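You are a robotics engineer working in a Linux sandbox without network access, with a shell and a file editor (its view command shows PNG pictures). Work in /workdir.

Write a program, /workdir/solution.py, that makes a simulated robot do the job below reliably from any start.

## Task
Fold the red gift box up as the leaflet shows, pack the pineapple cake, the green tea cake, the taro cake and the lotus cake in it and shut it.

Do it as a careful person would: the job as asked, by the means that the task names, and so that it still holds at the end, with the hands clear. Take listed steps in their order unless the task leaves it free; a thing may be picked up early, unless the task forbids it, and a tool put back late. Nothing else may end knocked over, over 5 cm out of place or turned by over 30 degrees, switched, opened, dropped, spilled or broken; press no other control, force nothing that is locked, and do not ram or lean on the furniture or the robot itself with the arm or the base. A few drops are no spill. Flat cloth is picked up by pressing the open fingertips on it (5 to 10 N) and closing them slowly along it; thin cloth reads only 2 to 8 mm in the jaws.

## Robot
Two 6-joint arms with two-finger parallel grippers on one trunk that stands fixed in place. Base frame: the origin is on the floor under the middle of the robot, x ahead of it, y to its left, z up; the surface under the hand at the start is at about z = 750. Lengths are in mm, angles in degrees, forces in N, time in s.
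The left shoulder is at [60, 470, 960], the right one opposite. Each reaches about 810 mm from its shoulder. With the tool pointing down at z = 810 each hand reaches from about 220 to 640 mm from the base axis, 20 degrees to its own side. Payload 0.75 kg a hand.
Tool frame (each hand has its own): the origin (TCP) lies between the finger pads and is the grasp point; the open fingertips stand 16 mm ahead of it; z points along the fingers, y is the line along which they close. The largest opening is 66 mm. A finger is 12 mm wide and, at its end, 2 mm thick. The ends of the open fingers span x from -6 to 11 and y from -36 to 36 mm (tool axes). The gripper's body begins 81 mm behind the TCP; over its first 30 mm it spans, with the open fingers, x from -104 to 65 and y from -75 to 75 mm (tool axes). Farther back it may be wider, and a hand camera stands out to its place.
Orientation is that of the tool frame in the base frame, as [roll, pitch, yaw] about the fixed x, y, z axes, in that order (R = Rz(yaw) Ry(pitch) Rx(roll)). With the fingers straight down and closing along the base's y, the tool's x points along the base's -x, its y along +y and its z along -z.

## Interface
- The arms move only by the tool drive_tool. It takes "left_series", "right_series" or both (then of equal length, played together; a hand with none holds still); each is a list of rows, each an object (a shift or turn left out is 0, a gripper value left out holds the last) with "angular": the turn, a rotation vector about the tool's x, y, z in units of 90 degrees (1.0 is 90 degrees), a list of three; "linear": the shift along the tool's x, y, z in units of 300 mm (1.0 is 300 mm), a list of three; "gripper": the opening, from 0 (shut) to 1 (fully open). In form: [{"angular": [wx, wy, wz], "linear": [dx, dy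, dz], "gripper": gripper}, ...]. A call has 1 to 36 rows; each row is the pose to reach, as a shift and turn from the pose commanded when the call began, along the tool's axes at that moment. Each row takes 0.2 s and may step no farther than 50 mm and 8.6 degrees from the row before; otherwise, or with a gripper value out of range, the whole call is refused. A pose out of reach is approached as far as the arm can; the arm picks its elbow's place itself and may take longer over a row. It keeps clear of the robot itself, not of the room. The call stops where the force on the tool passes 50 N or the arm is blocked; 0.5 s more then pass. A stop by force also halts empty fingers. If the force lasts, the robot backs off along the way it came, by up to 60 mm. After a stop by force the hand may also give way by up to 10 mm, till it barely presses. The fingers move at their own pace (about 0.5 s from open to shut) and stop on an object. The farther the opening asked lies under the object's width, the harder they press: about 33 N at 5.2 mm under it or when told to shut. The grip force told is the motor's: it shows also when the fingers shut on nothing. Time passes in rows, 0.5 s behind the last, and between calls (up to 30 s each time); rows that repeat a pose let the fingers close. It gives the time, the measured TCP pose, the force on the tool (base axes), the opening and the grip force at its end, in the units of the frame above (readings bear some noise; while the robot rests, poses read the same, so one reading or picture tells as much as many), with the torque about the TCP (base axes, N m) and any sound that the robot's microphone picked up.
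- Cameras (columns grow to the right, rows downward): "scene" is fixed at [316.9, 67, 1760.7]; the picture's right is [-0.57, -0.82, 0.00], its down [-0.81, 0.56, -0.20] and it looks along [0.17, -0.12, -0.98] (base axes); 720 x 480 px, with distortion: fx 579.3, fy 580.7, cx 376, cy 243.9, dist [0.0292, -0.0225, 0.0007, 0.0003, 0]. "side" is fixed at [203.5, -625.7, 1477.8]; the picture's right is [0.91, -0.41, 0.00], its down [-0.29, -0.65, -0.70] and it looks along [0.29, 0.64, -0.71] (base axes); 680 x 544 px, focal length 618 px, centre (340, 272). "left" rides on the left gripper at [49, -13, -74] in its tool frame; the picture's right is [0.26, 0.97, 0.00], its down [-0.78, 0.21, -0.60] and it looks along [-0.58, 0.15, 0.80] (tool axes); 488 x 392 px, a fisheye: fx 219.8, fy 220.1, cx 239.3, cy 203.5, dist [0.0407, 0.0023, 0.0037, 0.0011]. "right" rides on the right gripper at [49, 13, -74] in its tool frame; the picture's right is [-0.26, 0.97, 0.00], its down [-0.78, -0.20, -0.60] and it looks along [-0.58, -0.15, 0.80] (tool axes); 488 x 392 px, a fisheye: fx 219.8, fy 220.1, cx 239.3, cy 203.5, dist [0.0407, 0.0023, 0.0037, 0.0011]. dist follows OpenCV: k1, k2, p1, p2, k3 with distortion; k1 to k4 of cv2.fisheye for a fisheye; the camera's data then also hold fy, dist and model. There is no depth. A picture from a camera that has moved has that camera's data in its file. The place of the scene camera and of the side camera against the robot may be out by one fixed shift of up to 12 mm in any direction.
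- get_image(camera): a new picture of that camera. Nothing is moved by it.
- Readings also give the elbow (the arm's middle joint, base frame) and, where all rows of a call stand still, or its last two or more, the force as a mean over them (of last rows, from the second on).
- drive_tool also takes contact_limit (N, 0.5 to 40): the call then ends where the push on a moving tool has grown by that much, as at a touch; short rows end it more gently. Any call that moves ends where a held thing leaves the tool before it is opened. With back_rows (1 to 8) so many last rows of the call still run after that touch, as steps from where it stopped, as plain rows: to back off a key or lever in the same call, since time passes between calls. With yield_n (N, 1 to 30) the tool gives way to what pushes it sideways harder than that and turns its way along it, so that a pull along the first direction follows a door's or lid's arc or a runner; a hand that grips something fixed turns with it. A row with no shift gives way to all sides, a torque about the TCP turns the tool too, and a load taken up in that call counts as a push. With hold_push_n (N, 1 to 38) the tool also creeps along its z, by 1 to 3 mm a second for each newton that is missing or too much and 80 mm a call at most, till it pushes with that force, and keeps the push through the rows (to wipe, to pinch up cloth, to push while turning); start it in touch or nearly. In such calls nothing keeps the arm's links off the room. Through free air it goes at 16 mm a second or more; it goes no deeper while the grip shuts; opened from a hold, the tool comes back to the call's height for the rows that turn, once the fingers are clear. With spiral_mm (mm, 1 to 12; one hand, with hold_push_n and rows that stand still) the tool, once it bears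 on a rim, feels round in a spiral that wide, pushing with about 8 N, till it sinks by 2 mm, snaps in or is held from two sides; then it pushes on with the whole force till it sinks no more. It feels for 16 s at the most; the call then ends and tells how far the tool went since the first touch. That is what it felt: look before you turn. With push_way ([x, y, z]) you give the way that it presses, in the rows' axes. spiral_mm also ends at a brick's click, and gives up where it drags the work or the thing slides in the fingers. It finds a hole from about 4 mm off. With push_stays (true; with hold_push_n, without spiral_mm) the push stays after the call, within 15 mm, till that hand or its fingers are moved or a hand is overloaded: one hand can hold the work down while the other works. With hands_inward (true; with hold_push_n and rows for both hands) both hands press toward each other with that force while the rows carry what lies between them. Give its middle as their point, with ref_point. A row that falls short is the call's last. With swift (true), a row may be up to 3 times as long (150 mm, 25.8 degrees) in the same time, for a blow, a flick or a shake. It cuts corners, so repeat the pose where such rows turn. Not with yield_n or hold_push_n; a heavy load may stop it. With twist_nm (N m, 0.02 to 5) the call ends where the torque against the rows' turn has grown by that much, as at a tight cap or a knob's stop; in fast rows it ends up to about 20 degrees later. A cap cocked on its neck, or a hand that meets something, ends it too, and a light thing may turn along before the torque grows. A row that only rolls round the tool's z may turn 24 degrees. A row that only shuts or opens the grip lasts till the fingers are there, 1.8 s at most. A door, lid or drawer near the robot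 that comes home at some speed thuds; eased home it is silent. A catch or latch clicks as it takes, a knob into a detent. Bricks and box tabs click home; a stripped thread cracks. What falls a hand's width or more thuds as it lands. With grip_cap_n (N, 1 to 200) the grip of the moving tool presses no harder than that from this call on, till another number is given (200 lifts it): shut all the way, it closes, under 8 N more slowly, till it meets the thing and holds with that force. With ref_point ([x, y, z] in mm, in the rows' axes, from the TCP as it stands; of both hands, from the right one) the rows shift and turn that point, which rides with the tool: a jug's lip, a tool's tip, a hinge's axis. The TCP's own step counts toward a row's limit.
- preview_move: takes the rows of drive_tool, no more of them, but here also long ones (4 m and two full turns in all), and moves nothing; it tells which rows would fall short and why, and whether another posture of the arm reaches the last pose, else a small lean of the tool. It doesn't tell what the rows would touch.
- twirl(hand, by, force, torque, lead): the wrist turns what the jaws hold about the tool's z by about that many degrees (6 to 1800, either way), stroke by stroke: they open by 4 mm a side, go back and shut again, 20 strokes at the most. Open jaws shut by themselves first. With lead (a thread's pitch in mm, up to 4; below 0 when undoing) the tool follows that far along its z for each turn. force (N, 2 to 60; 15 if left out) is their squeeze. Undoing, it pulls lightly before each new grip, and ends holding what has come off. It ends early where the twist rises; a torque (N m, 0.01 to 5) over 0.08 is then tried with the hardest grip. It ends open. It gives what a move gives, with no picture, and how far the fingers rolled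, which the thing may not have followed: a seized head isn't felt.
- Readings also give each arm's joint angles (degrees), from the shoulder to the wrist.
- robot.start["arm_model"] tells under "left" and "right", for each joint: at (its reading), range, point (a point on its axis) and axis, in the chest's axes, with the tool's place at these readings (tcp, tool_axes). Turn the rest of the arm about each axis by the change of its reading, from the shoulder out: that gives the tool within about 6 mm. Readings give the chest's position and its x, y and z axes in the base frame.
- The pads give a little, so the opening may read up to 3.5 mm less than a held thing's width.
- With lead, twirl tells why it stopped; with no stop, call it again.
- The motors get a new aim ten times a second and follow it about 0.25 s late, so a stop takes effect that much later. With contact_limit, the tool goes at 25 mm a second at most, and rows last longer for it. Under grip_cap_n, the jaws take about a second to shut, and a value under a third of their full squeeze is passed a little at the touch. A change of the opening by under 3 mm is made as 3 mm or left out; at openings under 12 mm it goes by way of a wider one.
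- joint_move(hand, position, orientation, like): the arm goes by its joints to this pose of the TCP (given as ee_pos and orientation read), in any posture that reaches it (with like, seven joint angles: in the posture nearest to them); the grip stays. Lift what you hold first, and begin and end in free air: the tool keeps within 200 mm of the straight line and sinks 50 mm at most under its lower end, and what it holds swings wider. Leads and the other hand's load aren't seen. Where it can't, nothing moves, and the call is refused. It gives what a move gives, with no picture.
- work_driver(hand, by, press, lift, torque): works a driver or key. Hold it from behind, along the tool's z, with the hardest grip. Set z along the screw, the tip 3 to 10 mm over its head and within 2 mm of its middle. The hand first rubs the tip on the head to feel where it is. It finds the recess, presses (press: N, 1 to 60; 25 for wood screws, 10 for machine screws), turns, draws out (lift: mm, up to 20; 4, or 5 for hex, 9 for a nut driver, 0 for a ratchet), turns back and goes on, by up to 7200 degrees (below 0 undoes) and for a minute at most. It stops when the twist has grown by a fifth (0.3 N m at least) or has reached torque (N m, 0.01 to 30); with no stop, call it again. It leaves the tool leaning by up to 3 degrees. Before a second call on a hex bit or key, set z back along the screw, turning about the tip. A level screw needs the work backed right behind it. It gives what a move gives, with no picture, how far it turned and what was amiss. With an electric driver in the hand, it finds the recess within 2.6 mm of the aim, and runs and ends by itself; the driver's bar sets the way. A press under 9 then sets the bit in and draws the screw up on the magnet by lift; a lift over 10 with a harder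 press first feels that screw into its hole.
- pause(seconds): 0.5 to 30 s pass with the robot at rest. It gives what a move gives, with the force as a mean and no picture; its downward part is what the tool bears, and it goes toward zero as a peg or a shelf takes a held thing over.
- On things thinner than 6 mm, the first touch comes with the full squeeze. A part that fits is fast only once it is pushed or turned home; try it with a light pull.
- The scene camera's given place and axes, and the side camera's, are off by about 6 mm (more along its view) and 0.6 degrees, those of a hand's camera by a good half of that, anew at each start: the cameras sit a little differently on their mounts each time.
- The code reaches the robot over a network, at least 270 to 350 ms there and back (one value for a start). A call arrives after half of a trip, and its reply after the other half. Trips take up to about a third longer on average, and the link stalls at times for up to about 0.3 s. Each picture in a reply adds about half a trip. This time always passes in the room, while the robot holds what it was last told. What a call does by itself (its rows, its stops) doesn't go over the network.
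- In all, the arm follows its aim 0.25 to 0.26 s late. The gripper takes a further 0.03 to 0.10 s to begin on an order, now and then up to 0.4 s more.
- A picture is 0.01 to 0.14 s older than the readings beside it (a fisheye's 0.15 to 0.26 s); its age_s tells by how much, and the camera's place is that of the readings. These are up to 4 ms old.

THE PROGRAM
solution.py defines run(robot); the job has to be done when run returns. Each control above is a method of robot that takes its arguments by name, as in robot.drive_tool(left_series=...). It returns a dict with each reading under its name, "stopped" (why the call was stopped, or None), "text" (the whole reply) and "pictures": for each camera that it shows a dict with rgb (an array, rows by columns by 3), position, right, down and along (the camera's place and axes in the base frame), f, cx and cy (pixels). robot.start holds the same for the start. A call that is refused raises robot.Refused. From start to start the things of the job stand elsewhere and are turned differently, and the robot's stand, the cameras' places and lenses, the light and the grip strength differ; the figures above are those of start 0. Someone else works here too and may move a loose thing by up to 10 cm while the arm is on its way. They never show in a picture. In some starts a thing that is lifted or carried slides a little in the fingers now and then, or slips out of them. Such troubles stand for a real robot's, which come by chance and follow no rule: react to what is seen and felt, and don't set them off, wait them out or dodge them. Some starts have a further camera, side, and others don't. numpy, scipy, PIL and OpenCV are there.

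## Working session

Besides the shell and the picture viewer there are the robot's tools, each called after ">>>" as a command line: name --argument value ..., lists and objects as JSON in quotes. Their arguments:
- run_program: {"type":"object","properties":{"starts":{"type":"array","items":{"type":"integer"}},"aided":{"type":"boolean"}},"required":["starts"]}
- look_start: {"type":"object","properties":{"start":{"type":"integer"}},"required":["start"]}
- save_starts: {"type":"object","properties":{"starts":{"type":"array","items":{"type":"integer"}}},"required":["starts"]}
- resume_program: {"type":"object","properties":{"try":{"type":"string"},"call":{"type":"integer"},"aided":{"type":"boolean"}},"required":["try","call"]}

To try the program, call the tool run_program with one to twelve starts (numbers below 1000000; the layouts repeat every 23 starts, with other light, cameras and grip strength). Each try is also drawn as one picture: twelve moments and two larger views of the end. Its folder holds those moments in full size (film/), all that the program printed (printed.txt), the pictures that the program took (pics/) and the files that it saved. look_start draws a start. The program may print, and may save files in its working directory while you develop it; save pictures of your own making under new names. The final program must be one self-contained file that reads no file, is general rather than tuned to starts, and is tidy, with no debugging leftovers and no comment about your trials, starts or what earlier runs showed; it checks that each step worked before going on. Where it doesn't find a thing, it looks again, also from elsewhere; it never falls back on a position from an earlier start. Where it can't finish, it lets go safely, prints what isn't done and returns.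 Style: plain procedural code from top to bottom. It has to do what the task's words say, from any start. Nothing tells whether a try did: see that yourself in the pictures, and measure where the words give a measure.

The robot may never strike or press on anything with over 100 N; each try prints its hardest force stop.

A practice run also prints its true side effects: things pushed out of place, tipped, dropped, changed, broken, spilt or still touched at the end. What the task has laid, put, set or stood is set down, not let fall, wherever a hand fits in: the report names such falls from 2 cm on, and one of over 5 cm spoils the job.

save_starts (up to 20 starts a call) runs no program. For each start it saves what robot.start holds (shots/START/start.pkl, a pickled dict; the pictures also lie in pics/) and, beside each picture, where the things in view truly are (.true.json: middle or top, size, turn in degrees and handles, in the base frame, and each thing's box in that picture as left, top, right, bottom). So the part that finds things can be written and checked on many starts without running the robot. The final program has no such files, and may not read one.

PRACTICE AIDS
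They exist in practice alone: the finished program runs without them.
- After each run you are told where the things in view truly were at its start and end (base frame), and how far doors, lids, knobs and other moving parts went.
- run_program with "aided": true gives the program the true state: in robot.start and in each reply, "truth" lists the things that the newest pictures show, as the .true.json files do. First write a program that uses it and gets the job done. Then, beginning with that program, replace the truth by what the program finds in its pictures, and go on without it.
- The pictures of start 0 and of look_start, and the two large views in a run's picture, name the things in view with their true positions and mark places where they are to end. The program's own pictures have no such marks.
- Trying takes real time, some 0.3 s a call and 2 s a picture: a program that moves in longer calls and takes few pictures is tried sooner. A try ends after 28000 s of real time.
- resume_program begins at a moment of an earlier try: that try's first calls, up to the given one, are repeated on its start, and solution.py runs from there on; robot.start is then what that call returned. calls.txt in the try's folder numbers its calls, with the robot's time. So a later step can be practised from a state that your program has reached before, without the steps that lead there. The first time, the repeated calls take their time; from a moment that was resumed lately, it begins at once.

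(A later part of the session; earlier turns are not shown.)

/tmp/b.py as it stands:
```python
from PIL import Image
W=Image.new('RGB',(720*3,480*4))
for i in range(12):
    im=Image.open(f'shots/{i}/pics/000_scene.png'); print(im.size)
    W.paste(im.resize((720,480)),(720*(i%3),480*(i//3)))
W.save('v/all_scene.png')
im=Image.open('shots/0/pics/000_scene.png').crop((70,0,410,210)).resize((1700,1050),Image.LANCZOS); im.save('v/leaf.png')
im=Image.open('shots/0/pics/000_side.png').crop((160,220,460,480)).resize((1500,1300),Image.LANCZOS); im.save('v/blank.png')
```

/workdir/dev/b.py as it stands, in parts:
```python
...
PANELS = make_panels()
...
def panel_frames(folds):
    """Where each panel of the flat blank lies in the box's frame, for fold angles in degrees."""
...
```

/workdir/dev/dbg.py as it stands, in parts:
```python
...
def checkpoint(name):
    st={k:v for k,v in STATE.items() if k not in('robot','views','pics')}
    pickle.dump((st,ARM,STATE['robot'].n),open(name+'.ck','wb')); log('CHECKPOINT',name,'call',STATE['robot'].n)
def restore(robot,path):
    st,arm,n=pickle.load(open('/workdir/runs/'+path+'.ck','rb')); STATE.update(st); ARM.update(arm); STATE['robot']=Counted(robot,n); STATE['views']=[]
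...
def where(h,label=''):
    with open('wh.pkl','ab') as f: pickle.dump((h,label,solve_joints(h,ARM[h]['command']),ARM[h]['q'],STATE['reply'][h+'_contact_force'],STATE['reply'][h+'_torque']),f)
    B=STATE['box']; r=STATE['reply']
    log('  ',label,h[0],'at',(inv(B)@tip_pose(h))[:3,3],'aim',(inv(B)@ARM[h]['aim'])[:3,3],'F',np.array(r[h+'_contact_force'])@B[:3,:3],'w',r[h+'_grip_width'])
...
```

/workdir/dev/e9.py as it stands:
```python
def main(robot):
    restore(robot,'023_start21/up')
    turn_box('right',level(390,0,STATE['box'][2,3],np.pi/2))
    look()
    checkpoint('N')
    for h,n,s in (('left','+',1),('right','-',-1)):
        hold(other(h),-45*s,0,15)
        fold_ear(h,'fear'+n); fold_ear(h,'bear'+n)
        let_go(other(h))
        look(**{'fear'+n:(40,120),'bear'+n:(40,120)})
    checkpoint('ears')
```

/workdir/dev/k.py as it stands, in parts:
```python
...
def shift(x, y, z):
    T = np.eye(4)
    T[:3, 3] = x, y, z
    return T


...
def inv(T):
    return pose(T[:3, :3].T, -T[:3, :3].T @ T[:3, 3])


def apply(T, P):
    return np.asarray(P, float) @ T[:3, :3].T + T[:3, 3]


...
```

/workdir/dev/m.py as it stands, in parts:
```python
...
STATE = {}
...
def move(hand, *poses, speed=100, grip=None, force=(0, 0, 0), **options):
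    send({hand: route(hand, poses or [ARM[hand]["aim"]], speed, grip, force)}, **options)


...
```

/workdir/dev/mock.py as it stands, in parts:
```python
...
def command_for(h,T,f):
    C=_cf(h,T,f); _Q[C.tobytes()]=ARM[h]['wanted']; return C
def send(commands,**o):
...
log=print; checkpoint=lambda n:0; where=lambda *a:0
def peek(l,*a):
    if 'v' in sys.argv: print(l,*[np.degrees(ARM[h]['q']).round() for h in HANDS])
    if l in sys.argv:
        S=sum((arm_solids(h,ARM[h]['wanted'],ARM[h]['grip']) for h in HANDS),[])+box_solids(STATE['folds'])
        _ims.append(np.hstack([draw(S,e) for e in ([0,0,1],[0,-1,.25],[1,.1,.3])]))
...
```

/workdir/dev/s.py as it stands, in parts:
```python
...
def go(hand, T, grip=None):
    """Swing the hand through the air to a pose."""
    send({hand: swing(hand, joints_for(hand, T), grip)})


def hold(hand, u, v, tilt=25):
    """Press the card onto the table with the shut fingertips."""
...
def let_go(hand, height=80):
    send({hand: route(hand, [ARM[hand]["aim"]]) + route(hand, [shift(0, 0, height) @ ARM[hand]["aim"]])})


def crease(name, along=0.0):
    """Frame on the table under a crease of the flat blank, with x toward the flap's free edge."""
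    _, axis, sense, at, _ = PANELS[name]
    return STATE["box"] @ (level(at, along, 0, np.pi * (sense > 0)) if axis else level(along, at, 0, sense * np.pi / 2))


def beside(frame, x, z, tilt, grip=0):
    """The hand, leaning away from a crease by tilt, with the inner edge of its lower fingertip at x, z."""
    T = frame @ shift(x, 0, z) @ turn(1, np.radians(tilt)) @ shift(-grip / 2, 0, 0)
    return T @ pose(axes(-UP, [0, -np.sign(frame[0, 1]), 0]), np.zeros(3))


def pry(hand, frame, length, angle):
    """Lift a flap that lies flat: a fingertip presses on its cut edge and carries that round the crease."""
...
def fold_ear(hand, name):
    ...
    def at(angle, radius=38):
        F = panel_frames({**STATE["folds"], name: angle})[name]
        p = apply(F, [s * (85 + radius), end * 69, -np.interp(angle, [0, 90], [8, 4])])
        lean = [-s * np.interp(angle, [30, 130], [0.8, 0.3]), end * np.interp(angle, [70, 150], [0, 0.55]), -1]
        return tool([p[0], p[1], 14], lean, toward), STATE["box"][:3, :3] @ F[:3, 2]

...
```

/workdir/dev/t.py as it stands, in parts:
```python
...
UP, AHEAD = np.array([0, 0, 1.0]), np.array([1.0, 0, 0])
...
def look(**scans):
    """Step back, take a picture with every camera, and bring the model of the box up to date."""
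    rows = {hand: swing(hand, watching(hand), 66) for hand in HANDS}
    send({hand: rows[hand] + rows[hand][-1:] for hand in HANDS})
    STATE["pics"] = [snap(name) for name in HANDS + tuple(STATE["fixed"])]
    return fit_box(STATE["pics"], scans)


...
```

```bash
cd /workdir/dev; cat c.py v.py dbg.py mock.py mk.sh pk.sh l.sh
```

```text
# ---------------------------------------------------------------- seeing

def snap(name):
    """A new picture, with the camera's corrected pose."""
    pic = dict(STATE["robot"].get_image(camera=name)["pictures"][name], name=name)
    pic["pose"] = tip_pose(name) @ ARM[name]["mount"] if name in HANDS else STATE["fixed"][name]
    return pic


def level(x, y, z, yaw):
    return shift(x, y, z) @ turn(2, yaw)


def from_above(pic, image, z, cell):
    """The image laid out on the level plane z: rows along x from 0, columns along y from -750."""
    X, Y = np.meshgrid(np.arange(0, 900, cell), np.arange(-750, 750, cell), indexing="ij")
    at = project(pic, apply(inv(pic["pose"]), np.stack([X, Y, np.full(X.shape, z)], -1))).astype(np.float32)
    return cv2.remap(image, at[..., 0], at[..., 1], cv2.INTER_LINEAR)


def search_blank(pic, z):
    """Rough pose of the flat blank in a picture, and the share of it that is seen red."""
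    red, even = redness(pic)
    votes = np.where(red > 0.22, 1.0, np.where(even[..., 1] > 0.6, -1.0, 0.0)).astype(np.float32)
    plan = from_above(pic, votes, z + CARD, 4.0)
    best = (-np.inf, None)
    for yaw in np.radians(np.arange(0, 360, 3)):
        shape = np.zeros((151, 151), np.float32)
        for panel in PANELS.values():
            corners = np.array(panel[4]) @ turn(2, yaw)[:2, :2].T / 4 + 75
            cv2.fillPoly(shape, [np.round(corners[:, ::-1] * 8).astype(np.int32)], 1, shift=3)
        score = cv2.filter2D(plan, -1, 2 * shape - cv2.dilate(shape, np.ones((7, 7))), borderType=cv2.BORDER_CONSTANT)
        i, j = np.unravel_index(np.argmax(score), score.shape)
        if score[i, j] / shape.sum() > best[0]:
            best = (score[i, j] / shape.sum(), level(4.0 * i, 4.0 * j - 750, z, yaw))
    return best


def fit_view(pic, view, reaches):
    """Pose of the flat blank in the camera's axes, and how firmly the picture fixes it; None if it doesn't fit."""
    for reach in reaches:
        _, P, pixels, normals, _ = silhouette(pic, view, {})
        gap = find_edges(pic, pixels, normals, reach) if len(P) else np.zeros(0)
        seen = np.isfinite(gap)
        if seen.sum() < 50:
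            return None
        P, normals, goal = P[seen], normals[seen], (pixels + normals * gap[:, None])[seen]
        for _ in range(4):
            misses = [np.sum((project(pic, apply(view @ twist(v), P)) - goal) * normals, 1)
                      for v in np.vstack([np.zeros(6), 1e-4 * np.eye(6)])]
            J = (np.array(misses[1:]) - misses[0]).T / 1e-4
            weight = 1 / (1 + (5 * misses[0] / reach) ** 2)
            firmness = J.T @ (J * weight[:, None]) + np.diag([0.01] * 3 + [100] * 3)
            view = view @ twist(-np.linalg.solve(firmness, J.T @ (weight * misses[0])))
    return (view, firmness) if np.median(np.abs(misses[0])) < 0.45 else None


def calibrate():
    """Fit joint offsets, camera mounts and the blank's places to all pictures of the flat blank."""
    views, places = STATE["views"], STATE["places"]
    rigid = np.r_[1, 1, 1, np.radians([1, 1, 1])]
    spreads = {"table": np.array([30.0])}
    for hand in HANDS:
        spreads[hand, "offsets"] = np.radians([1.5, 0.7, 1, 3, 3, 2])
        spreads[hand, "mount"] = rigid * [3, 3, 3, 0.5, 0.5, 0.3]
        spreads[hand, "base"] = rigid * [1.5, 1.5, 1.5, 0.25, 0.25, 0.1]
    spreads.update({name: rigid * [8, 8, 12, 0.7, 0.7, 0.7] for name in STATE["fixed"]})
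    spreads.update({i: np.array([30, 30, 0.1]) for i in range(len(places))})
    cuts = np.cumsum([len(v) for v in spreads.values()])

    def unpack(x):
        return {key: part * spreads[key] for key, part in zip(spreads, np.split(x, cuts[:-1]))}

    def place(p, i):
        return places[i] @ level(p[i][0], p[i][1], p["table"][0], p[i][2])

    def camera(p, pic):
        name = pic["name"]
        if name not in HANDS:
            return camera_pose(pic) @ twist(p[name])
        return (base(p, name) @ links(name, pic["q"] + p[name, "offsets"])[6] @ TIP @ twist(p[name, "mount"])
                @ ARM[name]["given_mount"])

    def base(p, hand):
        return shift(60, 470 * SIDE[hand], 900) @ twist(p[hand, "base"]) @ shift(-60, -470 * SIDE[hand], -900)

    def misfit(x, fits):
        p = unpack(x)
        return np.concatenate([x] + [root @ untwist(inv(view) @ inv(camera(p, pic)) @ place(p, pic["place"]))
                                     for pic, view, root in fits])

    x = np.zeros(cuts[-1])
    for wide in (True, False):
        fits, p = [], unpack(x)
        for pic in views:
            reaches = (36, 30, 24, 18, 12, 8, 5, 3) if wide and pic["name"] in HANDS else (10, 6, 3, 3)
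            fit = fit_view(pic, inv(camera(p, pic)) @ place(p, pic["place"]), reaches)
            if fit:
                doubt = 0.3 * np.linalg.inv(fit[1]) + np.diag((rigid * [0.4, 0.4, 0.4, 0.08, 0.08, 0.08]) ** 2)
                fits.append((pic, fit[0], np.linalg.cholesky(np.linalg.inv(doubt)).T))
        result = least_squares(misfit, x, args=(fits,), loss="soft_l1", f_scale=2.5, max_nfev=12)
        x = result.x
    p = unpack(x)
    for hand in HANDS:
        arm = ARM[hand]
        arm.update(base=base(p, hand), offsets=p[hand, "offsets"], mount=twist(p[hand, "mount"]) @ arm["given_mount"])
        arm["aim"] = tip_pose(hand, arm["wanted"])
    for pic in views:
        if pic["name"] not in HANDS:
            STATE["fixed"][pic["name"]] = camera(p, pic)
    places[:] = [place(p, i) for i in range(len(places))]
    STATE["box"] = places[-1]
    good = np.abs(result.fun[len(x):].reshape(-1, 6)).max(1) < 5
    return {name: sum(ok for ok, fit in zip(good, fits) if fit[0]["name"] == name) for name in HANDS + tuple(STATE["fixed"])}


LOOKS = [[-8, 45, 48, -14, 86, -72], [12, 27, 88, -41, 64, -56], [4, 13, 105, -52, 53, -17], [-5, 20, 90, -6, 72, -27],
         [0, 14, 113, 24, 30, 10], [0, 33, 72, 23, 81, 37], [-2, 40, 54, 27, 59, 112], [-14, 28, 93, 60, 35, 104]]


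def survey(looks):
    """Take pictures of the flat blank with every camera, and calibrate on them."""
    STATE.setdefault("places", []).append(STATE["box"])
    place = len(STATE["places"]) - 1
    STATE["views"] += [dict(snap(name), place=place) for name in STATE["fixed"]]
    middle = apply(STATE["box"], [0, 35, 0])
    for hand in HANDS:
        waist = np.arctan2(470 - SIDE[hand] * middle[1], middle[0] - 60)
        for look in looks:
            rows = swing(hand, np.radians(look) + [waist, 0, 0, 0, 0, 0], 66)
            send({hand: rows + rows[-1:] * 2})
            STATE["views"].append(dict(snap(hand), place=place, q=ARM[hand]["q"]))
        send({hand: swing(hand, HOME)})
    return calibrate()


def votes(pic):
    """+1 where the picture shows red card, -1 where it shows the table, 0 elsewhere; at half size."""
    if "votes" not in pic:
        red, even = redness(pic)
        pic["votes"] = np.where(red > 0.22, 1, np.where(even[..., 1] > 0.5, -1, 0)).astype(np.float32)[::2, ::2]
    return pic["votes"]


OUTLINES = {name: np.vstack([np.linspace(a, b, 1 + int(np.linalg.norm(np.subtract(b, a)) / 30), endpoint=False)
                             for a, b in zip(panel[4], panel[4][1:] + panel[4][:1])]) for name, panel in PANELS.items()}


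def overlap(pics, box, folds):
    """How well the model covers the red in the pictures, and no table."""
    frames = panel_frames(folds)
    points = np.vstack([apply(box @ frames[name], np.c_[P, np.full(len(P), CARD / 2)]) for name, P in OUTLINES.items()])
    cuts = np.cumsum([len(P) for P in OUTLINES.values()])[:-1]
    score = 0.0
    for pic in pics:
        mask = np.zeros(votes(pic).shape, np.uint8)
        for part in np.split(np.round(project(pic, apply(inv(pic["pose"]), points)) * 4).astype(np.int32), cuts):
            cv2.fillPoly(mask, [part], 1, shift=3)
        score += votes(pic)[mask > 0].sum() / max((votes(pic) > 0).sum(), 1000)
    return score / len(pics)


def fit_edges(pics, box, folds, names, reaches=(8, 5, 3)):
    """Refine the box's place and the named folds on the card's outline; also gives how firmly each is fixed."""
    folds = dict(folds)
    spread = np.r_[10, 10, 0.1, np.full(len(names), 8.0)]
    for reach in reaches:
        marks = []
        for pic in pics:
            panel, P, pixels, normals, _ = silhouette(pic, inv(pic["pose"]) @ box, folds)
            gap = find_edges(pic, pixels, normals, reach) if len(P) else np.zeros(0)
            seen = np.isfinite(gap)
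            index = [list(PANELS).index(name) for name in panel[seen]]
            marks.append((pic, index, np.c_[P[seen], np.ones(seen.sum())], normals[seen], (pixels + normals * gap[:, None])[seen]))

        def misses(x):
            x = x * spread
            frames = np.array(list(panel_frames({**folds, **{n: folds.get(n, 0) + d for n, d in zip(names, x[3:])}}).values()))
            return np.concatenate([np.sum((project(pic, np.einsum("nij,nj->ni", (inv(pic["pose"]) @ box @ level(x[0], x[1], 0, x[2]) @ frames)[index], P))
                                           - goal) * normals, 1) for pic, index, P, normals, goal in marks])

        x = np.zeros(len(spread))
        first = misses(x)
        J = np.array([misses(step) - first for step in 1e-3 * np.eye(len(x))]).T / 1e-3
        for _ in range(6):
            weight = 1 / (1 + (4 * (first + J @ x) / reach) ** 2)
            firmness = 0.25 * J.T @ (J * weight[:, None]) + np.eye(len(x))
            x = -np.linalg.solve(firmness, 0.25 * J.T @ (weight * first))
        x = x * spread
        box = box @ level(x[0], x[1], 0, x[2])
        folds.update({n: folds.get(n, 0) + d for n, d in zip(names, x[3:])})
    return box, folds, np.sqrt(np.diag(np.linalg.inv(firmness))) * spread


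def fit_box(pics, scans):
    """Bring the model into line with the pictures; scans gives the range to search for each fold that has changed."""
    box, folds = STATE["box"], dict(STATE["folds"])
    for step in (12, 6, 3):
        for name, (low, high) in scans.items():
            angles = np.arange(low, high + 1, 6.0) if step > 3 else folds[name] + np.arange(-6.0, 7, 2)
            folds[name] = max(angles, key=lambda a: overlap(pics, box, {**folds, name: a}) - 2e-5 * abs(a - folds.get(name, 0)))
        for _ in range(12):
            tries = [box] + [box @ level(x, y, 0, w / 150) for x, y, w in step * np.vstack([np.eye(3), -np.eye(3)])]
            best = np.argmax([overlap(pics, T, folds) for T in tries])
            if best == 0:
                break
            box = tries[best]
    STATE["box"], STATE["folds"], STATE["doubt"] = fit_edges(pics, box, folds, list(folds))
    return overlap(pics, STATE["box"], STATE["folds"])

# ---- debug helpers
import pickle, time, traceback
def log(*a):
    with open('log.txt','a') as f: print(*a,file=f)
np.set_printoptions(suppress=True,linewidth=200,precision=1)
SHORT={'front wall':'front','back wall':'back','lid':'lid','tuck flap':'tuck'}
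for _s,_n in (('right','+'),('left','-')):
    for _a,_b in (('outer wall','outer'),('wall top','top'),('inner wall','inner'),('front ear','fear'),('back ear','bear'),('lid wing','wing')): SHORT[_s+' '+_a]=_b+_n
class Counted:
    def __init__(s,r,n=0): s.r=r; s.n=n; s.start=r.start; s.truth={}
    def __getattr__(s,k):
        def f(**kw):
            s.n+=1; r=getattr(s.r,k)(**kw)
            if k in('drive_tool','joint_move','pause'):
                for l in r['text'].splitlines():
                    if not l.startswith(('clock','left_','right_','chest','left joints allow','right joints allow')): log('   !',s.n,l)
            if k=='get_image':
                for t in r.get('truth',[]): s.truth[t['name']]=t
            return r
        return f
def checkpoint(name):
    st={k:v for k,v in STATE.items() if k not in('robot','views','pics')}
    pickle.dump((st,ARM,STATE['robot'].n),open(name+'.ck','wb')); log('CHECKPOINT',name,'call',STATE['robot'].n)
def restore(robot,path):
    st,arm,n=pickle.load(open('/workdir/runs/'+path+'.ck','rb')); STATE.update(st); ARM.update(arm); STATE['robot']=Counted(robot,n); STATE['views']=[]
_k=[0]
def peek(label,cams=('left','right','scene','side'),pics=None,extra=None):
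    rb=STATE['robot']; ims=[]
    if not pics: rb.truth={}; pics=[snap(c) for c in cams if c in HANDS or c in STATE['fixed']]
    pics=[{k:v for k,v in p.items() if k not in('red','even','votes')} for p in pics]
    for p in pics:
        im=p['rgb']; c=p['name']
        if c not in HANDS:
            m=apply(inv(p['pose'])@STATE['box'],[0,30,50]); u=project(p,m); s=400/(p['f']*400/m[2])
            im=cv2.warpAffine(im,np.array([[s,0,240-s*u[0]],[0,s,196-s*u[1]]]),(480,392),flags=cv2.INTER_CUBIC)
        ims.append((255*(im/255.)**0.7).astype(np.uint8))
    im=np.ascontiguousarray(np.hstack(ims)); cv2.putText(im,'%d %s'%(_k[0],label),(5,20),0,0.7,(0,0,255),2)
    cv2.imwrite('pk%02d.png'%_k[0],im[...,::-1])
    T=rb.truth; b=T.get('red gift box')
    pickle.dump((pics,T,{k:v for k,v in STATE.items() if k in('box','folds')},{h:(tip_pose(h),ARM[h]['q'],ARM[h]['grip']) for h in HANDS},extra),open('pk%02d.pkl'%_k[0],'wb'))
    log('#%d %s:'%(_k[0],label),' '.join('%s=%.0f'%x for x in sorted((SHORT[n[13:]],t['now']) for n,t in T.items() if 'now' in t and abs(t['now'])>2)), '| box',b and '%d %d %d %d t%d'%(*b['centre'],b['yaw'],b['tilt'])); _k[0]+=1
def where(h,label=''):
    with open('wh.pkl','ab') as f: pickle.dump((h,label,solve_joints(h,ARM[h]['command']),ARM[h]['q'],STATE['reply'][h+'_contact_force'],STATE['reply'][h+'_torque']),f)
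    B=STATE['box']; r=STATE['reply']
    log('  ',label,h[0],'at',(inv(B)@tip_pose(h))[:3,3],'aim',(inv(B)@ARM[h]['aim'])[:3,3],'F',np.array(r[h+'_contact_force'])@B[:3,:3],'w',r[h+'_grip_width'])
def run(robot):
    try: main(robot)
    except Exception: log(traceback.format_exc()); print('EXC')
_look=look
def look(**s):
    if 'MOCK' in globals():
        send({h:swing(h,watching(h),66) for h in HANDS}); return 1
    rb=STATE['robot']; rb.truth={}; before=(STATE['box'],dict(STATE['folds'])); t0=time.process_time(); r=_look(**s); B=STATE['box']
    log('look %.2f (%.0fs) box'%(r,time.process_time()-t0),B[:3,3],'%.1f'%np.degrees(np.arctan2(B[1,0],B[0,0])),'moved',untwist(inv(before[0])@B)[[0,1,5]]*[1,1,57.3],' '.join('%s=%.0f'%(n,a) for n,a in sorted(STATE['folds'].items()) if abs(a)>2))
    peek('look',pics=STATE['pics'],extra=(before,s)); return r
import os,sys
os.makedirs('/tmp/mock',exist_ok=True); os.chdir('/tmp/mock')
exec(open('/workdir/solution.py').read()); exec(open('/workdir/dev/geo.py').read())
MOCK=True
class Mock:
    start={}
    def drive_tool(s,**k): return {'stopped':None,'text':''}
    pause=drive_tool
def note(r):
    for h in HANDS: ARM[h]['q']=ARM[h]['wanted']; r[h+'_contact_force']=[0,0,0]; r[h+'_grip_width']=max(2,ARM[h]['grip'])
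    STATE['reply']=r
    return r
_send=send; _cf=command_for; _Q={}; _ims=[]
def command_for(h,T,f):
    C=_cf(h,T,f); _Q[C.tobytes()]=ARM[h]['wanted']; return C
def send(commands,**o):
    n=max(map(len,commands.values())); worst={}
    for i in sorted(set(range(0,n,2))|{n-1}):
        S={}
        for h in HANDS:
            if h in commands: C,g=commands[h][min(i,len(commands[h])-1)]; S[h]=arm_solids(h,_Q[C.tobytes()],g)
            else: S[h]=arm_solids(h,ARM[h]['wanted'],ARM[h]['grip'])
        res={'hands':(gap(S['left'],S['right']),10)}
        for h in commands:
            res['plat '+h]=(gap(S[h],PLAT),25)
            body=[s for s in S[h] if not s[0].startswith('fing')]
            res['table '+h]=(min((round(apply(T,s[0])[:,2].min()-STATE['box'][2,3]),k) for k,T,s in body),26)
            res['box '+h]=(gap(body,box_solids(STATE['folds'])),5)
        for k,(g,lim) in res.items():
            if g[0]<lim and g<worst.get(k,(1e9,)): worst[k]=g+(f'{i+1}/{n}',)
    if worst: print('  WARN',[f'{f.name}:{f.lineno}' for f in traceback.extract_stack()[1:-1] if f.name not in('move',)],worst)
    _send(commands,**o)
log=print; checkpoint=lambda n:0; where=lambda *a:0
def peek(l,*a):
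    if 'v' in sys.argv: print(l,*[np.degrees(ARM[h]['q']).round() for h in HANDS])
    if l in sys.argv:
        S=sum((arm_solids(h,ARM[h]['wanted'],ARM[h]['grip']) for h in HANDS),[])+box_solids(STATE['folds'])
        _ims.append(np.hstack([draw(S,e) for e in ([0,0,1],[0,-1,.25],[1,.1,.3])]))
try: main(Mock()); print('mock ok')
except Exception: print(traceback.format_exc()[-900:])
if _ims: cv2.imwrite('/workdir/v/mock.png',np.vstack(_ims))
#!/bin/bash
cd /workdir/dev; cat k.py b.py m.py c.py v.py t.py $(ls s.py p.py z.py 2>/dev/null) dbg.py $1 > ../solution.py; python3 -m py_compile ../solution.py
#!/bin/bash
# pk.sh [run] idx... : stack peek pictures into v/m.png
python3 - "$@" <<'P'
import sys,glob,cv2,numpy as np
a=sys.argv[1:]; run=sorted(glob.glob('/workdir/runs/*'))[-1]
if a and '_' in a[0]: run='/workdir/runs/'+a.pop(0)
fs=[f'{run}/pk{int(i):02d}.png' for i in a] or sorted(glob.glob(run+'/pk*.png'))
rows=[[]]
for f in fs:
    im=cv2.imread(f)
    if im is None: continue
    if sum(i.shape[1] for i in rows[-1])+im.shape[1]>1960: rows.append([])
    rows[-1].append(im)
rows=[np.hstack(r) for r in rows]; w=max(r.shape[1] for r in rows)
cv2.imwrite('/workdir/v/m.png',np.vstack([np.pad(r,((0,0),(0,w-r.shape[1]),(0,0))) for r in rows]))
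P
cat $(ls -d /workdir/runs/* | tail -1)/log.txt
```

```bash
cd /workdir/dev; sed -i 's/\[30, 130\], \[0.8, 0.3\]/[30, 130], [0.8, 0.5]/' s.py; sed -i 's/level(390,0/level(400,0/; s/hold(other(h),-45\*s,0,15)/hold(other(h),-55*s,0,20)/' e9.py; ./mk.sh e9.py; python3 mock.py; cat geo.py | head -40
```

```text
Traceback (most recent call last):
  File "/workdir/dev/mock.py", line 39, in <module>
    try: main(Mock()); print('mock ok')
         ~~~~^^^^^^^^
  File "<string>", line 941, in main
  File "<string>", line 874, in fold_ear
  File "/workdir/dev/mock.py", line 15, in command_for
    C=_cf(h,T,f); _Q[C.tobytes()]=ARM[h]['wanted']; return C
  File "<string>", line 307, in command_for
  File "<string>", line 282, in joints_for
Trouble: a place is out of the left hand's reach [ 44.6  36.4 101.9  37.3  13.3  14.3]

from scipy.spatial import ConvexHull
import itertools, functools
def _box(x,y,z): return np.array(list(itertools.product(x,y,z)),float)
def _solid(V):
    H=ConvexHull(V); pts=[]
    for s in H.simplices:
        for a,b in ((0,1),(1,2),(0,2)):
            pts+=list(np.linspace(V[s[a]],V[s[b]],2+int(np.linalg.norm(V[s[a]]-V[s[b]])/7)))
    return V,np.unique(H.equations.round(4),axis=0),np.unique(np.round(pts),axis=0),H
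@functools.lru_cache(None)
def hand_parts(h,g):
    P={'bar':_box((-30,22),(-75,75),(-132,-97)),'d405':_box((-107,-62),(-22,22),(-152,-108)),'stem':_box((-62,-20),(-12,12),(-140,-110)),
       'fish':_box((38,63),(-14*SIDE[h]-12,-14*SIDE[h]+12),(-112,-85)),'motor':_box((-24,24),(-30,30),(-232,-130))}
    for s in (1,-1):
        P['fing%+d'%s]=np.vstack([_box(x,(s*g/2,s*(g/2+t)),(z,)) for x,t,z in (((-5.5,5.5),2,0),((-28,25),19,-58),((-25,22),24,-97))])
    return {k:_solid(v) for k,v in P.items()}
FOREARM=_solid(_box((-22,22),(-30,30),(0,305)))
def arm_solids(h,q,g):
    T=tip_pose(h,q); out=[(k,T,s) for k,s in hand_parts(h,round(g)).items()]
    out.append(('fore',ARM[h]['base']@links(h,q+ARM[h]['offsets'])[3],FOREARM)); return out
PSOL={n:_solid(np.array([[u,v,z] for u,v in p[4] for z in (0,3)],float)) for n,p in PANELS.items()}
def box_solids(folds): return [(n,STATE['box']@F,PSOL[n]) for n,F in panel_frames(folds).items()]
PLAT=[('plat',np.eye(4),_solid(_box((100,200),(-550,550),(800,835))))]
def gap1(a,b):
    T=inv(b[1])@a[1]
    ca,cb=a[2][0].mean(0),b[2][0].mean(0)
    d=np.linalg.norm(apply(T,ca)-cb)-np.linalg.norm(a[2][0]-ca,axis=1).max()-np.linalg.norm(b[2][0]-cb,axis=1).max()
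    if d>30: return d
    return min((apply(T,a[2][2])@b[2][1][:,:3].T+b[2][1][:,3]).max(1).min(),(apply(inv(T),b[2][2])@a[2][1][:,:3].T+a[2][1][:,3]).max(1).min())
def gap(A,B): return min((round(gap1(a,b)),a[0],b[0]) for a in A for b in B)
def draw(solids,eye,size=480,span=560):
    B=STATE['box']; z=-unit(eye); x=unit(np.cross(z,[0,0,1]) if abs(z[2])<.99 else [1,0,0]); V=inv(B@pose(np.c_[x,np.cross(z,x),z],[0,20,80]))
    im=np.full((size,size,3),235,np.uint8); zb=np.full((size,size),1e9); Y,X=np.mgrid[:size,:size]
    for n,T,s in solids:
        P=apply(V@T,s[0])*size/span+[size/2,size/2,0]; col=np.array((60,60,230) if n in PANELS else (230,160,60) if n=='d405' else (60,200,60) if n=='fish' else (150,150,150))
        for tri in s[3].simplices:
            t=P[tri]; nn=np.cross(t[1]-t[0],t[2]-t[0])
            if abs(nn[2])<1e-3: continue
            m=np.zeros((size,size),np.uint8); cv2.fillConvexPoly(m,np.round(t[:,:2]).astype(np.int32),1)
            i=np.nonzero(m); d=np.clip(t[0,2]-(nn[0]*(i[1]-t[0,0])+nn[1]*(i[0]-t[0,1]))/nn[2],t[:,2].min(),t[:,2].max()); k=d<zb[i]
```

```bash
cd /workdir/dev; sed -i 's/\[70, 150\], \[0, 0.55\]/[70, 150], [0, 0.35]/' s.py; ./mk.sh e9.py; python3 mock.py
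```

```text
mock ok
```

>>> resume_program --try "023_start21" --call 180 --aided true

```text
start 21: the program ran to its end; ended at 455 s after 82 calls; force stops 0; side effects: none; picture: runs/024_start21/film.png
truly, at the start (base frame, mm): red gift box middle [356.0, 37.0, 748.0], turned -89.0 degrees; pineapple cake middle [311.0, 292.0, 757.0], turned -75.0 degrees; red gift box inside top [360.0, 37.0, 749.0], turned -89.0 degrees; green tea cake middle [508.0, 267.0, 757.0], turned 103.0 degrees; taro cake middle [426.0, -216.0, 757.0], turned -149.0 degrees; lotus cake middle [440.0, -312.0, 757.0], turned -125.0 degrees; red gift box right inner wall middle [360.0, -137.0, 748.0], turned to 0.0 degrees (shut 90.0, open 0.0); red gift box right wall top middle [359.0, -108.0, 748.0], turned to 0.0 degrees (shut 90.0, open 0.0); red gift box right outer wall middle [359.0, -78.0, 748.0], turned to -0.0 degrees (shut 90.0, open 0.0); red gift box right front ear middle [280.0, -73.0, 748.0], turned to -0.0 degrees (shut 90.0, open 0.0); red gift box right back ear middle [438.0, -70.0, 748.0], turned to 0.0 degrees (shut 90.0, open 0.0); red gift box front wall middle [276.0, 35.0, 748.0], turned to 0.0 degrees (shut 90.0, open 0.0); red gift box left front ear middle [275.0, 144.0, 748.0], turned to -0.0 degrees (shut 90.0, open 0.0); red gift box left outer wall middle [354.0, 152.0, 748.0], turned to -0.0 degrees (shut 90.0, open 0.0); red gift box left wall top middle [353.0, 182.0, 748.0], turned to 0.0 degrees (shut 90.0, open 0.0); red gift box left inner wall middle [353.0, 211.0, 748.0], turned to 0.0 degrees (shut 90.0, open 0.0)
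truly, at the end (base frame, mm): red gift box middle [404.0, 3.0, 748.0], turned 92.0 degrees; pineapple cake middle [311.0, 292.0, 757.0], turned -75.0 degrees; red gift box inside top [400.0, 3.0, 749.0], turned 92.0 degrees; green tea cake middle [508.0, 267.0, 757.0], turned 103.0 degrees; taro cake middle [431.0, -223.0, 757.0], turned -158.0 degrees; lotus cake middle [440.0, -312.0, 757.0], turned -125.0 degrees; red gift box right back ear middle [354.0, 93.0, 781.0], turned to 74.7 degrees (shut 90.0, open 0.0); red gift box left back ear middle [360.0, -81.0, 781.0], turned to 94.7 degrees (shut 90.0, open 0.0); red gift box left lid wing middle [274.0, -97.0, 807.0], turned to 0.7 degrees (shut 90.0, open 0.0); red gift box right lid wing middle [268.0, 95.0, 807.0], turned to 1.1 degrees (shut 90.0, open 0.0); red gift box right inner wall middle [398.0, 177.0, 748.0], turned to 0.0 degrees (shut 90.0, open 0.0); red gift box right front ear middle [442.0, 96.0, 779.0], turned to 73.3 degrees (shut 90.0, open 0.0); red gift box right wall top middle [399.0, 148.0, 748.0], turned to 0.0 degrees (shut 90.0, open 0.0); red gift box left inner wall middle [409.0, -171.0, 748.0], turned to -0.0 degrees (shut 90.0, open 0.0); red gift box left wall top middle [408.0, -142.0, 748.0], turned to 0.0 degrees (shut 90.0, open 0.0); red gift box left front ear middle [447.0, -79.0, 779.0], turned to 93.2 degrees (shut 90.0, open 0.0)
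truly, parts that move: red gift box right inner wall turns from 90 (shut) to 0 (open) degrees: 0 at the start, 0 to 0 on the way, 0 at the end; red gift box right wall top turns from 90 (shut) to 0 (open) degrees: 0 at the start, 0 to 0 on the way, 0 at the end; red gift box right outer wall turns from 90 (shut) to 0 (open) degrees: -0 at the start, -0 to 0.6 on the way, 0.3 at the end; red gift box right front ear turns from 90 (shut) to 0 (open) degrees: -0 at the start, -76.6 to 172 on the way, 73.3 at the end; red gift box right back ear turns from 90 (shut) to 0 (open) degrees: 0 at the start, -69.5 to 172 on the way, 74.7 at the end; red gift box front wall turns from 90 (shut) to 0 (open) degrees: 0 at the start, 0 to 160.6 on the way, 70.1 at the end; red gift box left front ear turns from 90 (shut) to 0 (open) degrees: -0 at the start, -76.6 to 172 on the way, 93.2 at the end; red gift box left outer wall turns from 90 (shut) to 0 (open) degrees: -0 at the start, -0 to 0.3 on the way, 0 at the end
```

```bash
cd /workdir; dev/l.sh
```

```text
look 0.78 (0s) box [399.9  -1.5 746.4] 89.6 moved [-1.5  0.1 -0.4] back=77 bear+=-25 bear-=-33 fear+=-38 fear-=-39 front=89 lid=-42
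#0 look: bear+=-25 bear-=-32 fear-=-38 | box 399 2 748 90 t0
CHECKPOINT N call 194
    l at [119.2 -45.5  13.9] aim [123.7 -49.5  14. ] F [-2.5 -5.6 -3.7] w 0.0
#1 a19: back=79 bear-=-32 fear+=29 fear-=-38 front=88 | box 399 2 748 90 t0
    l at [ 84.  -14.   15.8] aim [ 85.6 -15.9  14. ] F [-2.2 -4.  -3.9] w 0.0
#2 a97: back=79 bear+=-25 bear-=-32 fear+=96 fear-=-38 front=88 | box 399 2 748 90 t0
    l at [ 48.7 -45.4  14.2] aim [ 47.6 -45.4  14. ] F [5.  7.8 2.8] w 0.0
#3 a175: back=79 bear-=-32 fear+=172 fear-=-38 front=80 | box 399 2 748 90 t0
    l at [121.   43.6  15.8] aim [122.2  46.6  14. ] F [2.3 3.4 2.3] w 0.0
#4 a28: back=79 bear+=33 bear-=-32 fear-=-38 front=80 | box 400 1 748 90 t0
    l at [80.7 21.4 15.2] aim [82.5 20.2 14. ] F [3.7 4.3 2.7] w 0.0
#5 a101: back=81 bear+=103 bear-=-32 fear+=93 fear-=-38 front=80 | box 400 1 748 90 t0
    l at [51.3 42.8 17.5] aim [47.6 48.9 14. ] F [-4.1 -9.2 -2.3] w 0.0
#6 a175: back=79 bear+=172 bear-=-32 fear+=93 fear-=-38 front=80 | box 400 1 748 90 t0
look 0.76 (0s) box [400.4  -3.2 746.4] 89.1 moved [-1.7 -0.5 -0.5] back=79 bear+=92 bear-=-32 fear+=97 fear-=-38 front=82 lid=-44
#7 look: bear+=94 bear-=-32 fear+=93 | box 399 0 748 90 t0
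    r at [-118.6  -46.9   13.2] aim [-123.7  -51.6   14. ] F [ 3.5 -6.7 -4.1] w 0.0
#8 a19: back=79 bear+=70 fear+=73 fear-=30 front=85 | box 400 1 748 90 t0
    r at [-83.6 -17.5  15.7] aim [-85.6 -18.2  14. ] F [ 3.  -4.3 -5.2] w 0.0
#9 a97: back=79 bear+=70 fear+=73 fear-=96 front=85 | box 400 1 748 90 t0
    r at [-48.2 -47.7  14.8] aim [-47.6 -47.5  14. ] F [-4.2  6.5  3. ] w 0.0
#10 a175: back=79 bear+=70 fear+=72 fear-=172 front=70 | box 400 1 748 90 t0
    r at [-123.4   47.3   14.9] aim [-123.1   49.3   14. ] F [-2.3  3.8  2.8] w 0.0
#11 a23: back=78 bear+=71 bear-=23 fear+=73 | box 404 3 748 92 t0
    r at [-82.4  18.9  15.1] aim [-84.2  19.2  14. ] F [-5.3  4.1  2.6] w 0.0
#12 a99: back=78 bear+=71 bear-=98 fear+=73 fear-=93 front=70 | box 404 3 748 92 t0
    r at [-49.8  42.7  14.8] aim [-47.6  48.3  14. ] F [  6.2 -10.9  -3.7] w 0.0
#13 a175: back=59 bear+=75 bear-=172 fear+=73 fear-=93 front=70 | box 404 3 748 92 t0
look 0.63 (0s) box [404.6  -0.3 746.4] 90.9 moved [ 3.  -4.1  1.9] back=79 bear+=89 bear-=86 fear+=77 fear-=95 front=71 lid=-40 tuck=3
#14 look: bear+=75 bear-=95 fear+=73 fear-=93 | box 404 3 748 92 t0
CHECKPOINT ears call 262
```

```bash
cd /workdir; dev/pk.sh 14 10 13
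```

```text
(no output)
```

View /workdir/v/m.png

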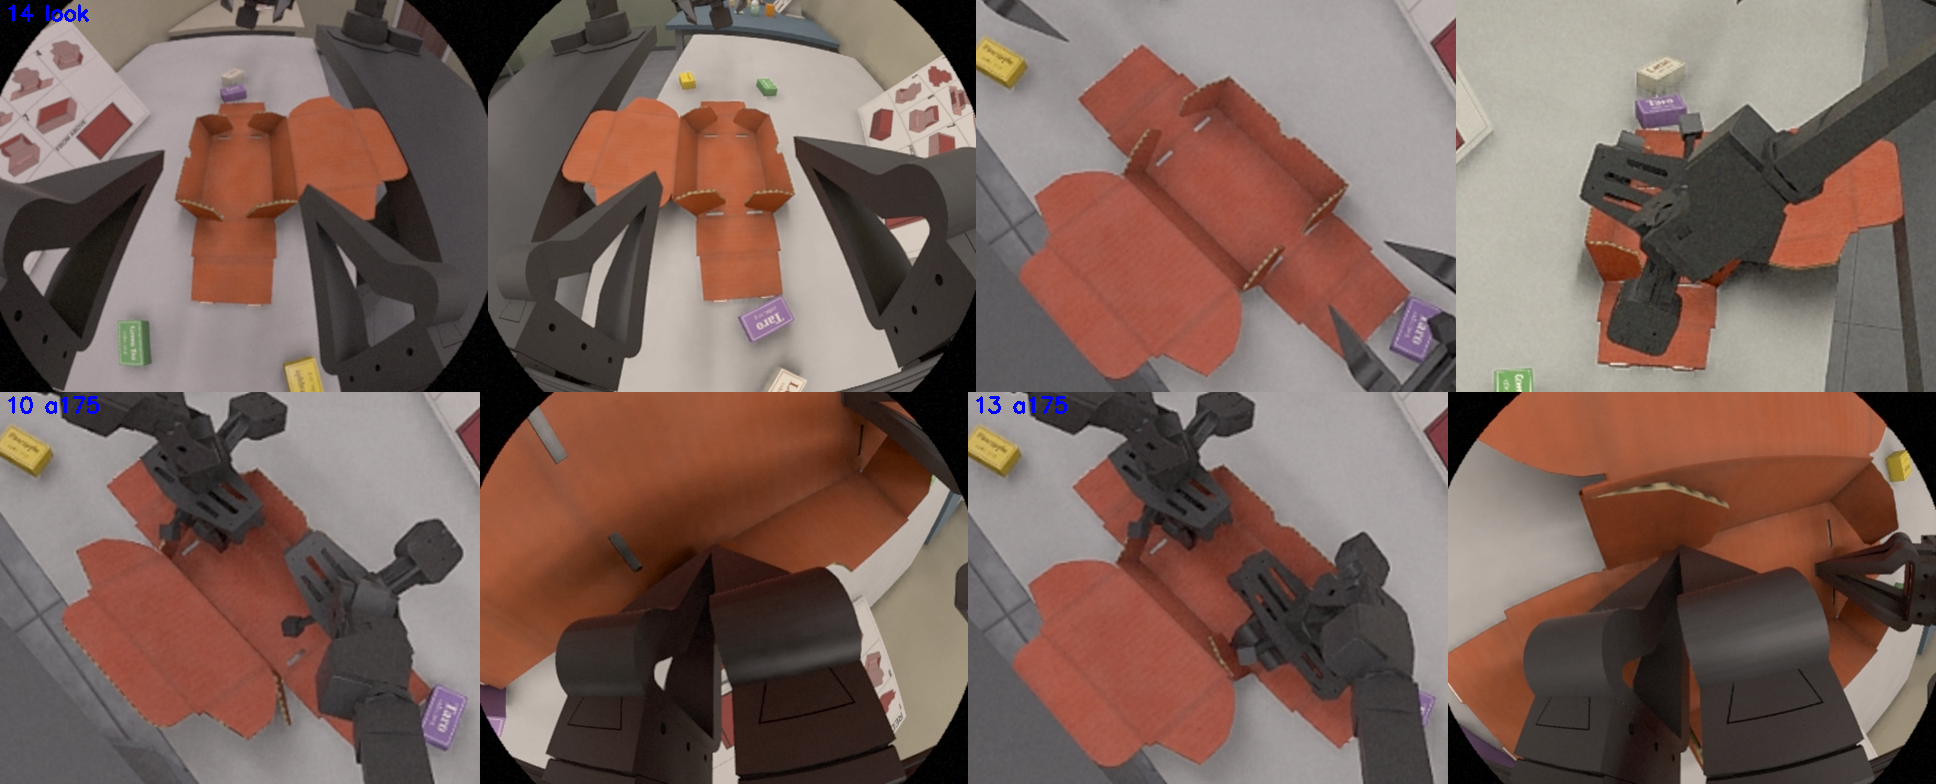

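```bash
cd /workdir/dev; cat >> s.py <<'E'


def roll_side(hand, n):
    """Push a side wall up, roll its inner wall over the ears, and squeeze the two together till the tabs click."""
    s = -PANELS["outer" + n][2]
    frame = crease("outer" + n)
    names = ["outer" + n, "top" + n, "inner" + n]
    outer, top, inner = (STATE["folds"].get(name, 0) for name in names)

    def at(outer, top, inner, radius, off, tilt, grip):
        F = inv(frame) @ STATE["box"] @ panel_frames(dict(zip(names, (outer, top, inner))))[names[2]]
        x, _, z = apply(F, [s * (148 + radius), 0, -off])
        return beside(frame, x, z, tilt, -grip), frame[:3, :3] @ F[:3, 2], grip

    keys = np.array([[outer, top, inner, 45, 6, 35, 0], [40, top, inner + 8, 40, 1, 30, 0], [92, top + 8, inner + 8, 36, 1, 25, 0],
                     [92, 50, inner + 8, 36, 1, 20, 45], [92, 85 - inner, inner + 8, 36, 1, 15, 48], [92, 92, inner + 8, 36, 0, 12, 42],
                     [90, 92, 55, 36, 0, 6, 30], [90, 90, 90, 38, 0, 0, 10]])
    T = at(*keys[0])[0]
    go(hand, shift(*(20 * frame[:3, 0] + 60 * UP)) @ T, 0)
    move(hand, shift(*(20 * frame[:3, 0])) @ T, T)
    for A, B in zip(keys, keys[1:]):
        rows = []
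        for key in np.linspace(A, B, 7)[1:]:
            T, push, grip = at(*key)
            rows.append((command_for(hand, T, 2 * push), grip))
        send({hand: rows}); where(hand); peek('k',['scene',hand])
    move(hand, grip=0)
    where(hand); peek('sq',['scene',hand]); log(STATE['reply']['text'])
    move(hand, grip=30)
    let_go(hand)
    STATE["folds"].update(dict.fromkeys(names, 90))
E
cat > e10.py <<'E'
def main(robot):
    restore(robot,'024_start21/ears')
    hold('right',-125,0,20)
    pry('left',crease('inner+')@shift(-3,0,0),54.2,65)
    let_go('right')
    if 'MOCK' in globals(): STATE['folds']['inner+']=25
    look(**{'inner+':(0,60)})
    checkpoint('pried')
    assert STATE['folds']['inner+']>14
    hold('right',-125,0,20)
    roll_side('left','+')
    let_go('right')
    look()
    checkpoint('side')
E
./mk.sh e10.py; python3 mock.py v
```

```text
top [39. 30. 95. 16. 49. 30.] [39. 37. 97. 25. 35. 19.]
k [ 31.  25. 106.  42.  42.   2.] [39. 37. 97. 25. 35. 19.]
k [42. 32. 88. 26. 48. 27.] [39. 37. 97. 25. 35. 19.]
k [43. 36. 86. 21. 48. 32.] [39. 37. 97. 25. 35. 19.]
k [44. 38. 82. 14. 52. 38.] [39. 37. 97. 25. 35. 19.]
k [45. 41. 81. 12. 52. 40.] [39. 37. 97. 25. 35. 19.]
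k [46. 44. 77.  6. 58. 45.] [39. 37. 97. 25. 35. 19.]
k [47. 46. 73.  1. 63. 49.] [39. 37. 97. 25. 35. 19.]
sq [47. 46. 73.  1. 63. 49.] [39. 37. 97. 25. 35. 19.]

mock ok
```

>>> resume_program --try "024_start21" --call 262 --aided true

```text
start 21: the program ran to its end; ended at 539 s after 57 calls; force stops 0; side effects: none; picture: runs/025_start21/film.png
truly, at the start (base frame, mm): red gift box middle [356.0, 37.0, 748.0], turned -89.0 degrees; pineapple cake middle [311.0, 292.0, 757.0], turned -75.0 degrees; red gift box inside top [360.0, 37.0, 749.0], turned -89.0 degrees; green tea cake middle [508.0, 267.0, 757.0], turned 103.0 degrees; taro cake middle [426.0, -216.0, 757.0], turned -149.0 degrees; lotus cake middle [440.0, -312.0, 757.0], turned -125.0 degrees; red gift box right inner wall middle [360.0, -137.0, 748.0], turned to 0.0 degrees (shut 90.0, open 0.0); red gift box right wall top middle [359.0, -108.0, 748.0], turned to 0.0 degrees (shut 90.0, open 0.0); red gift box right outer wall middle [359.0, -78.0, 748.0], turned to -0.0 degrees (shut 90.0, open 0.0); red gift box right front ear middle [280.0, -73.0, 748.0], turned to -0.0 degrees (shut 90.0, open 0.0); red gift box right back ear middle [438.0, -70.0, 748.0], turned to 0.0 degrees (shut 90.0, open 0.0); red gift box front wall middle [276.0, 35.0, 748.0], turned to 0.0 degrees (shut 90.0, open 0.0); red gift box left front ear middle [275.0, 144.0, 748.0], turned to -0.0 degrees (shut 90.0, open 0.0); red gift box left outer wall middle [354.0, 152.0, 748.0], turned to -0.0 degrees (shut 90.0, open 0.0); red gift box left wall top middle [353.0, 182.0, 748.0], turned to 0.0 degrees (shut 90.0, open 0.0); red gift box left inner wall middle [353.0, 211.0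, 748.0], turned to 0.0 degrees (shut 90.0, open 0.0)
truly, at the end (base frame, mm): red gift box middle [389.0, 2.0, 748.0], turned 94.0 degrees; pineapple cake middle [311.0, 292.0, 757.0], turned -75.0 degrees; red gift box inside top [385.0, 2.0, 749.0], turned 94.0 degrees; green tea cake middle [508.0, 267.0, 757.0], turned 103.0 degrees; taro cake middle [432.0, -225.0, 757.0], turned -161.0 degrees; lotus cake middle [440.0, -312.0, 757.0], turned -125.0 degrees; red gift box right inner wall middle [380.0, 107.0, 817.0], turned to 59.2 degrees (shut 90.0, open 0.0); red gift box right wall top middle [379.0, 123.0, 794.0], turned to 16.9 degrees (shut 90.0, open 0.0); red gift box left lid wing middle [276.0, -103.0, 820.0], turned to 0.6 degrees (shut 90.0, open 0.0); red gift box right lid wing middle [261.0, 88.0, 820.0], turned to 1.0 degrees (shut 90.0, open 0.0); red gift box right outer wall middle [381.0, 106.0, 769.0], turned to 53.6 degrees (shut 90.0, open 0.0); red gift box right back ear middle [342.0, 85.0, 780.0], turned to 87.4 degrees (shut 90.0, open 0.0); red gift box left back ear middle [355.0, -84.0, 780.0], turned to 94.6 degrees (shut 90.0, open 0.0); red gift box right front ear middle [422.0, 91.0, 779.0], turned to 87.6 degrees (shut 90.0, open 0.0); red gift box left inner wall middle [402.0, -172.0, 748.0], turned to 0.3 degrees (shut 90.0, open 0.0); red gift box left wall top middle [400.0, -142.0, 748.0], turned to 0.5 degrees (shut 90.0, open 0.0)
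truly, parts that move: red gift box right inner wall turns from 90 (shut) to 0 (open) degrees: 0 at the start, 0 to 104 on the way, 59.2 at the end; red gift box right wall top turns from 90 (shut) to 0 (open) degrees: 0 at the start, 0 to 35.1 on the way, 16.9 at the end; red gift box right outer wall turns from 90 (shut) to 0 (open) degrees: -0 at the start, -0.1 to 96 on the way, 53.6 at the end; red gift box right front ear turns from 90 (shut) to 0 (open) degrees: -0 at the start, -38 to 172 on the way, 87.6 at the end; red gift box right back ear turns from 90 (shut) to 0 (open) degrees: 0 at the start, -33.4 to 172 on the way, 87.4 at the end; red gift box front wall turns from 90 (shut) to 0 (open) degrees: 0 at the start, 0 to 88.2 on the way, 70.1 at the end; red gift box left front ear turns from 90 (shut) to 0 (open) degrees: -0 at the start, -38.1 to 172 on the way, 93.1 at the end; red gift box left outer wall turns from 90 (shut) to 0 (open) degrees: -0 at the start, -0 to 5 on the way, -0 at the end
```

```bash
cd /workdir; dev/l.sh
```

```text
    l at [166.7  -1.7  10. ] aim [165.3   0.   11. ] F [11.1  0.1 -3.6] w 66.0
    l at [129.8   6.   54. ] aim [136.    0.   57.1] F [5.8 3.8 2.1] w 66.0
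#0 top: bear+=75 bear-=95 fear+=74 fear-=93 inner+=57 outer+=2 top+=14 | box 404 2 748 92 t0
look 0.79 (0s) box [393.7  -6.5 746.4] 94.2 moved [-6.  11.   3.3] back=63 bear+=84 bear-=96 fear+=76 fear-=95 front=71 inner+=29 lid=-44 tuck=3
#1 look: bear+=75 bear-=95 fear+=74 fear-=93 inner+=27 top+=2 | box 393 -3 748 95 t0
CHECKPOINT pried call 281
    l at [144.7   1.   79.7] aim [145.7   0.   78.2] F [ 2.5  0.8 -3.9] w 0.0
#2 k: bear+=75 bear-=95 fear+=74 fear-=93 inner+=58 outer+=15 outer-=5 top+=14 | box 393 -4 755 95 t5
    l at [61.5  0.8 86.8] aim [60.8  0.  87.6] F [5.5 4.4 1.5] w 0.0
#3 k: bear+=86 bear-=95 fear+=87 fear-=93 inner+=53 outer+=83 top+=9 | box 393 -3 748 95 t0
    l at [55.7  1.1 67.6] aim [66.4  0.  54.2] F [ 0.9  2.2 14.7] w 43.7
#4 k: bear+=97 bear-=95 fear+=93 fear-=93 inner+=96 outer+=87 top+=16 | box 393 -3 748 95 t0
    l at [56.   1.1 66.3] aim [67.9  0.  51.2] F [ 3.4  4.1 14.1] w 48.0
#5 k: bear+=89 bear-=95 fear+=91 fear-=93 inner+=99 outer+=84 top+=15 | box 393 -3 748 95 t0
    l at [47.2  1.2 62.7] aim [72.   0.  27.3] F [-3.3  3.3 27. ] w 43.2
#6 k: bear+=105 bear-=95 fear+=107 fear-=93 inner+=104 outer+=96 top+=16 | box 393 -3 748 95 t0
    l at [54.6  0.9 56.6] aim [75.6  0.  23.4] F [ 3.9  7.  27.4] w 28.6
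#7 k: bear+=103 bear-=95 fear+=103 fear-=93 inner+=102 outer+=95 top+=24 | box 393 -3 748 95 t0
    l at [64.5  0.4 53.3] aim [85.  -0.  16.6] F [ 6.9  9.  31.2] w 9.4
#8 k: bear+=101 bear-=95 fear+=101 fear-=93 inner+=98 outer+=94 top+=32 | box 393 -3 748 95 t0
    l at [68.7 -2.  52.6] aim [85.  -0.  16.6] F [12.  10.7 32.7] w 0.0
#9 sq: bear+=102 bear-=95 fear+=102 fear-=93 inner+=94 outer+=94 top+=35 | box 395 -4 748 94 t0
clock: 524.5
left_ee_pos: [392.4, 71.9, 815.6]
left_orientation: [-178.7, -0.1, -175.7]
left_contact_force: [-11.6, 11.2, 32.7]
left_torque: [0.11, 0.55, -0.1]
left_grip_width: 0.0
left_finger_force: 24.4
left_joint angles: [49.8, 41.7, 0.0, 73.7, 1.0, 63.5, 53.6]
left_elbow: [218.0, 283.0, 1143.9]
right_ee_pos: [402.3, -130.0, 763.7]
right_orientation: [160.8, 1.0, 179.3]
right_contact_force: [0.5, -0.2, 18.0]
right_torque: [0.16, 0.04, -0.08]
right_grip_width: 0.0
right_finger_force: 26.0
right_joint angles: [39.0, 36.3, 0.0, 99.3, 25.9, 33.9, 19.2]
right_elbow: [235.1, -328.0, 1165.9]
left joints allow a turn about the tool's z of: [230.0, -120.0]
chest position: [-0.6, 0.2, 960.2]
chest axes: [[1.0, 0.0, 0.0008], [0.0, 1.0, -0.0001], [-0.0008, 0.0001, 1.0]]
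look 0.75 (0s) box [389.2  -1.2 746.4] 93.8 moved [ 5.6  4.1 -0.4] back=70 bear+=89 bear-=99 fear+=89 fear-=96 front=71 inner+=90 lid=-46 outer+=93 top+=90
#10 look: bear+=87 bear-=95 fear+=88 inner+=59 outer+=54 top+=17 | box 389 2 748 94 t0
CHECKPOINT side call 319
```

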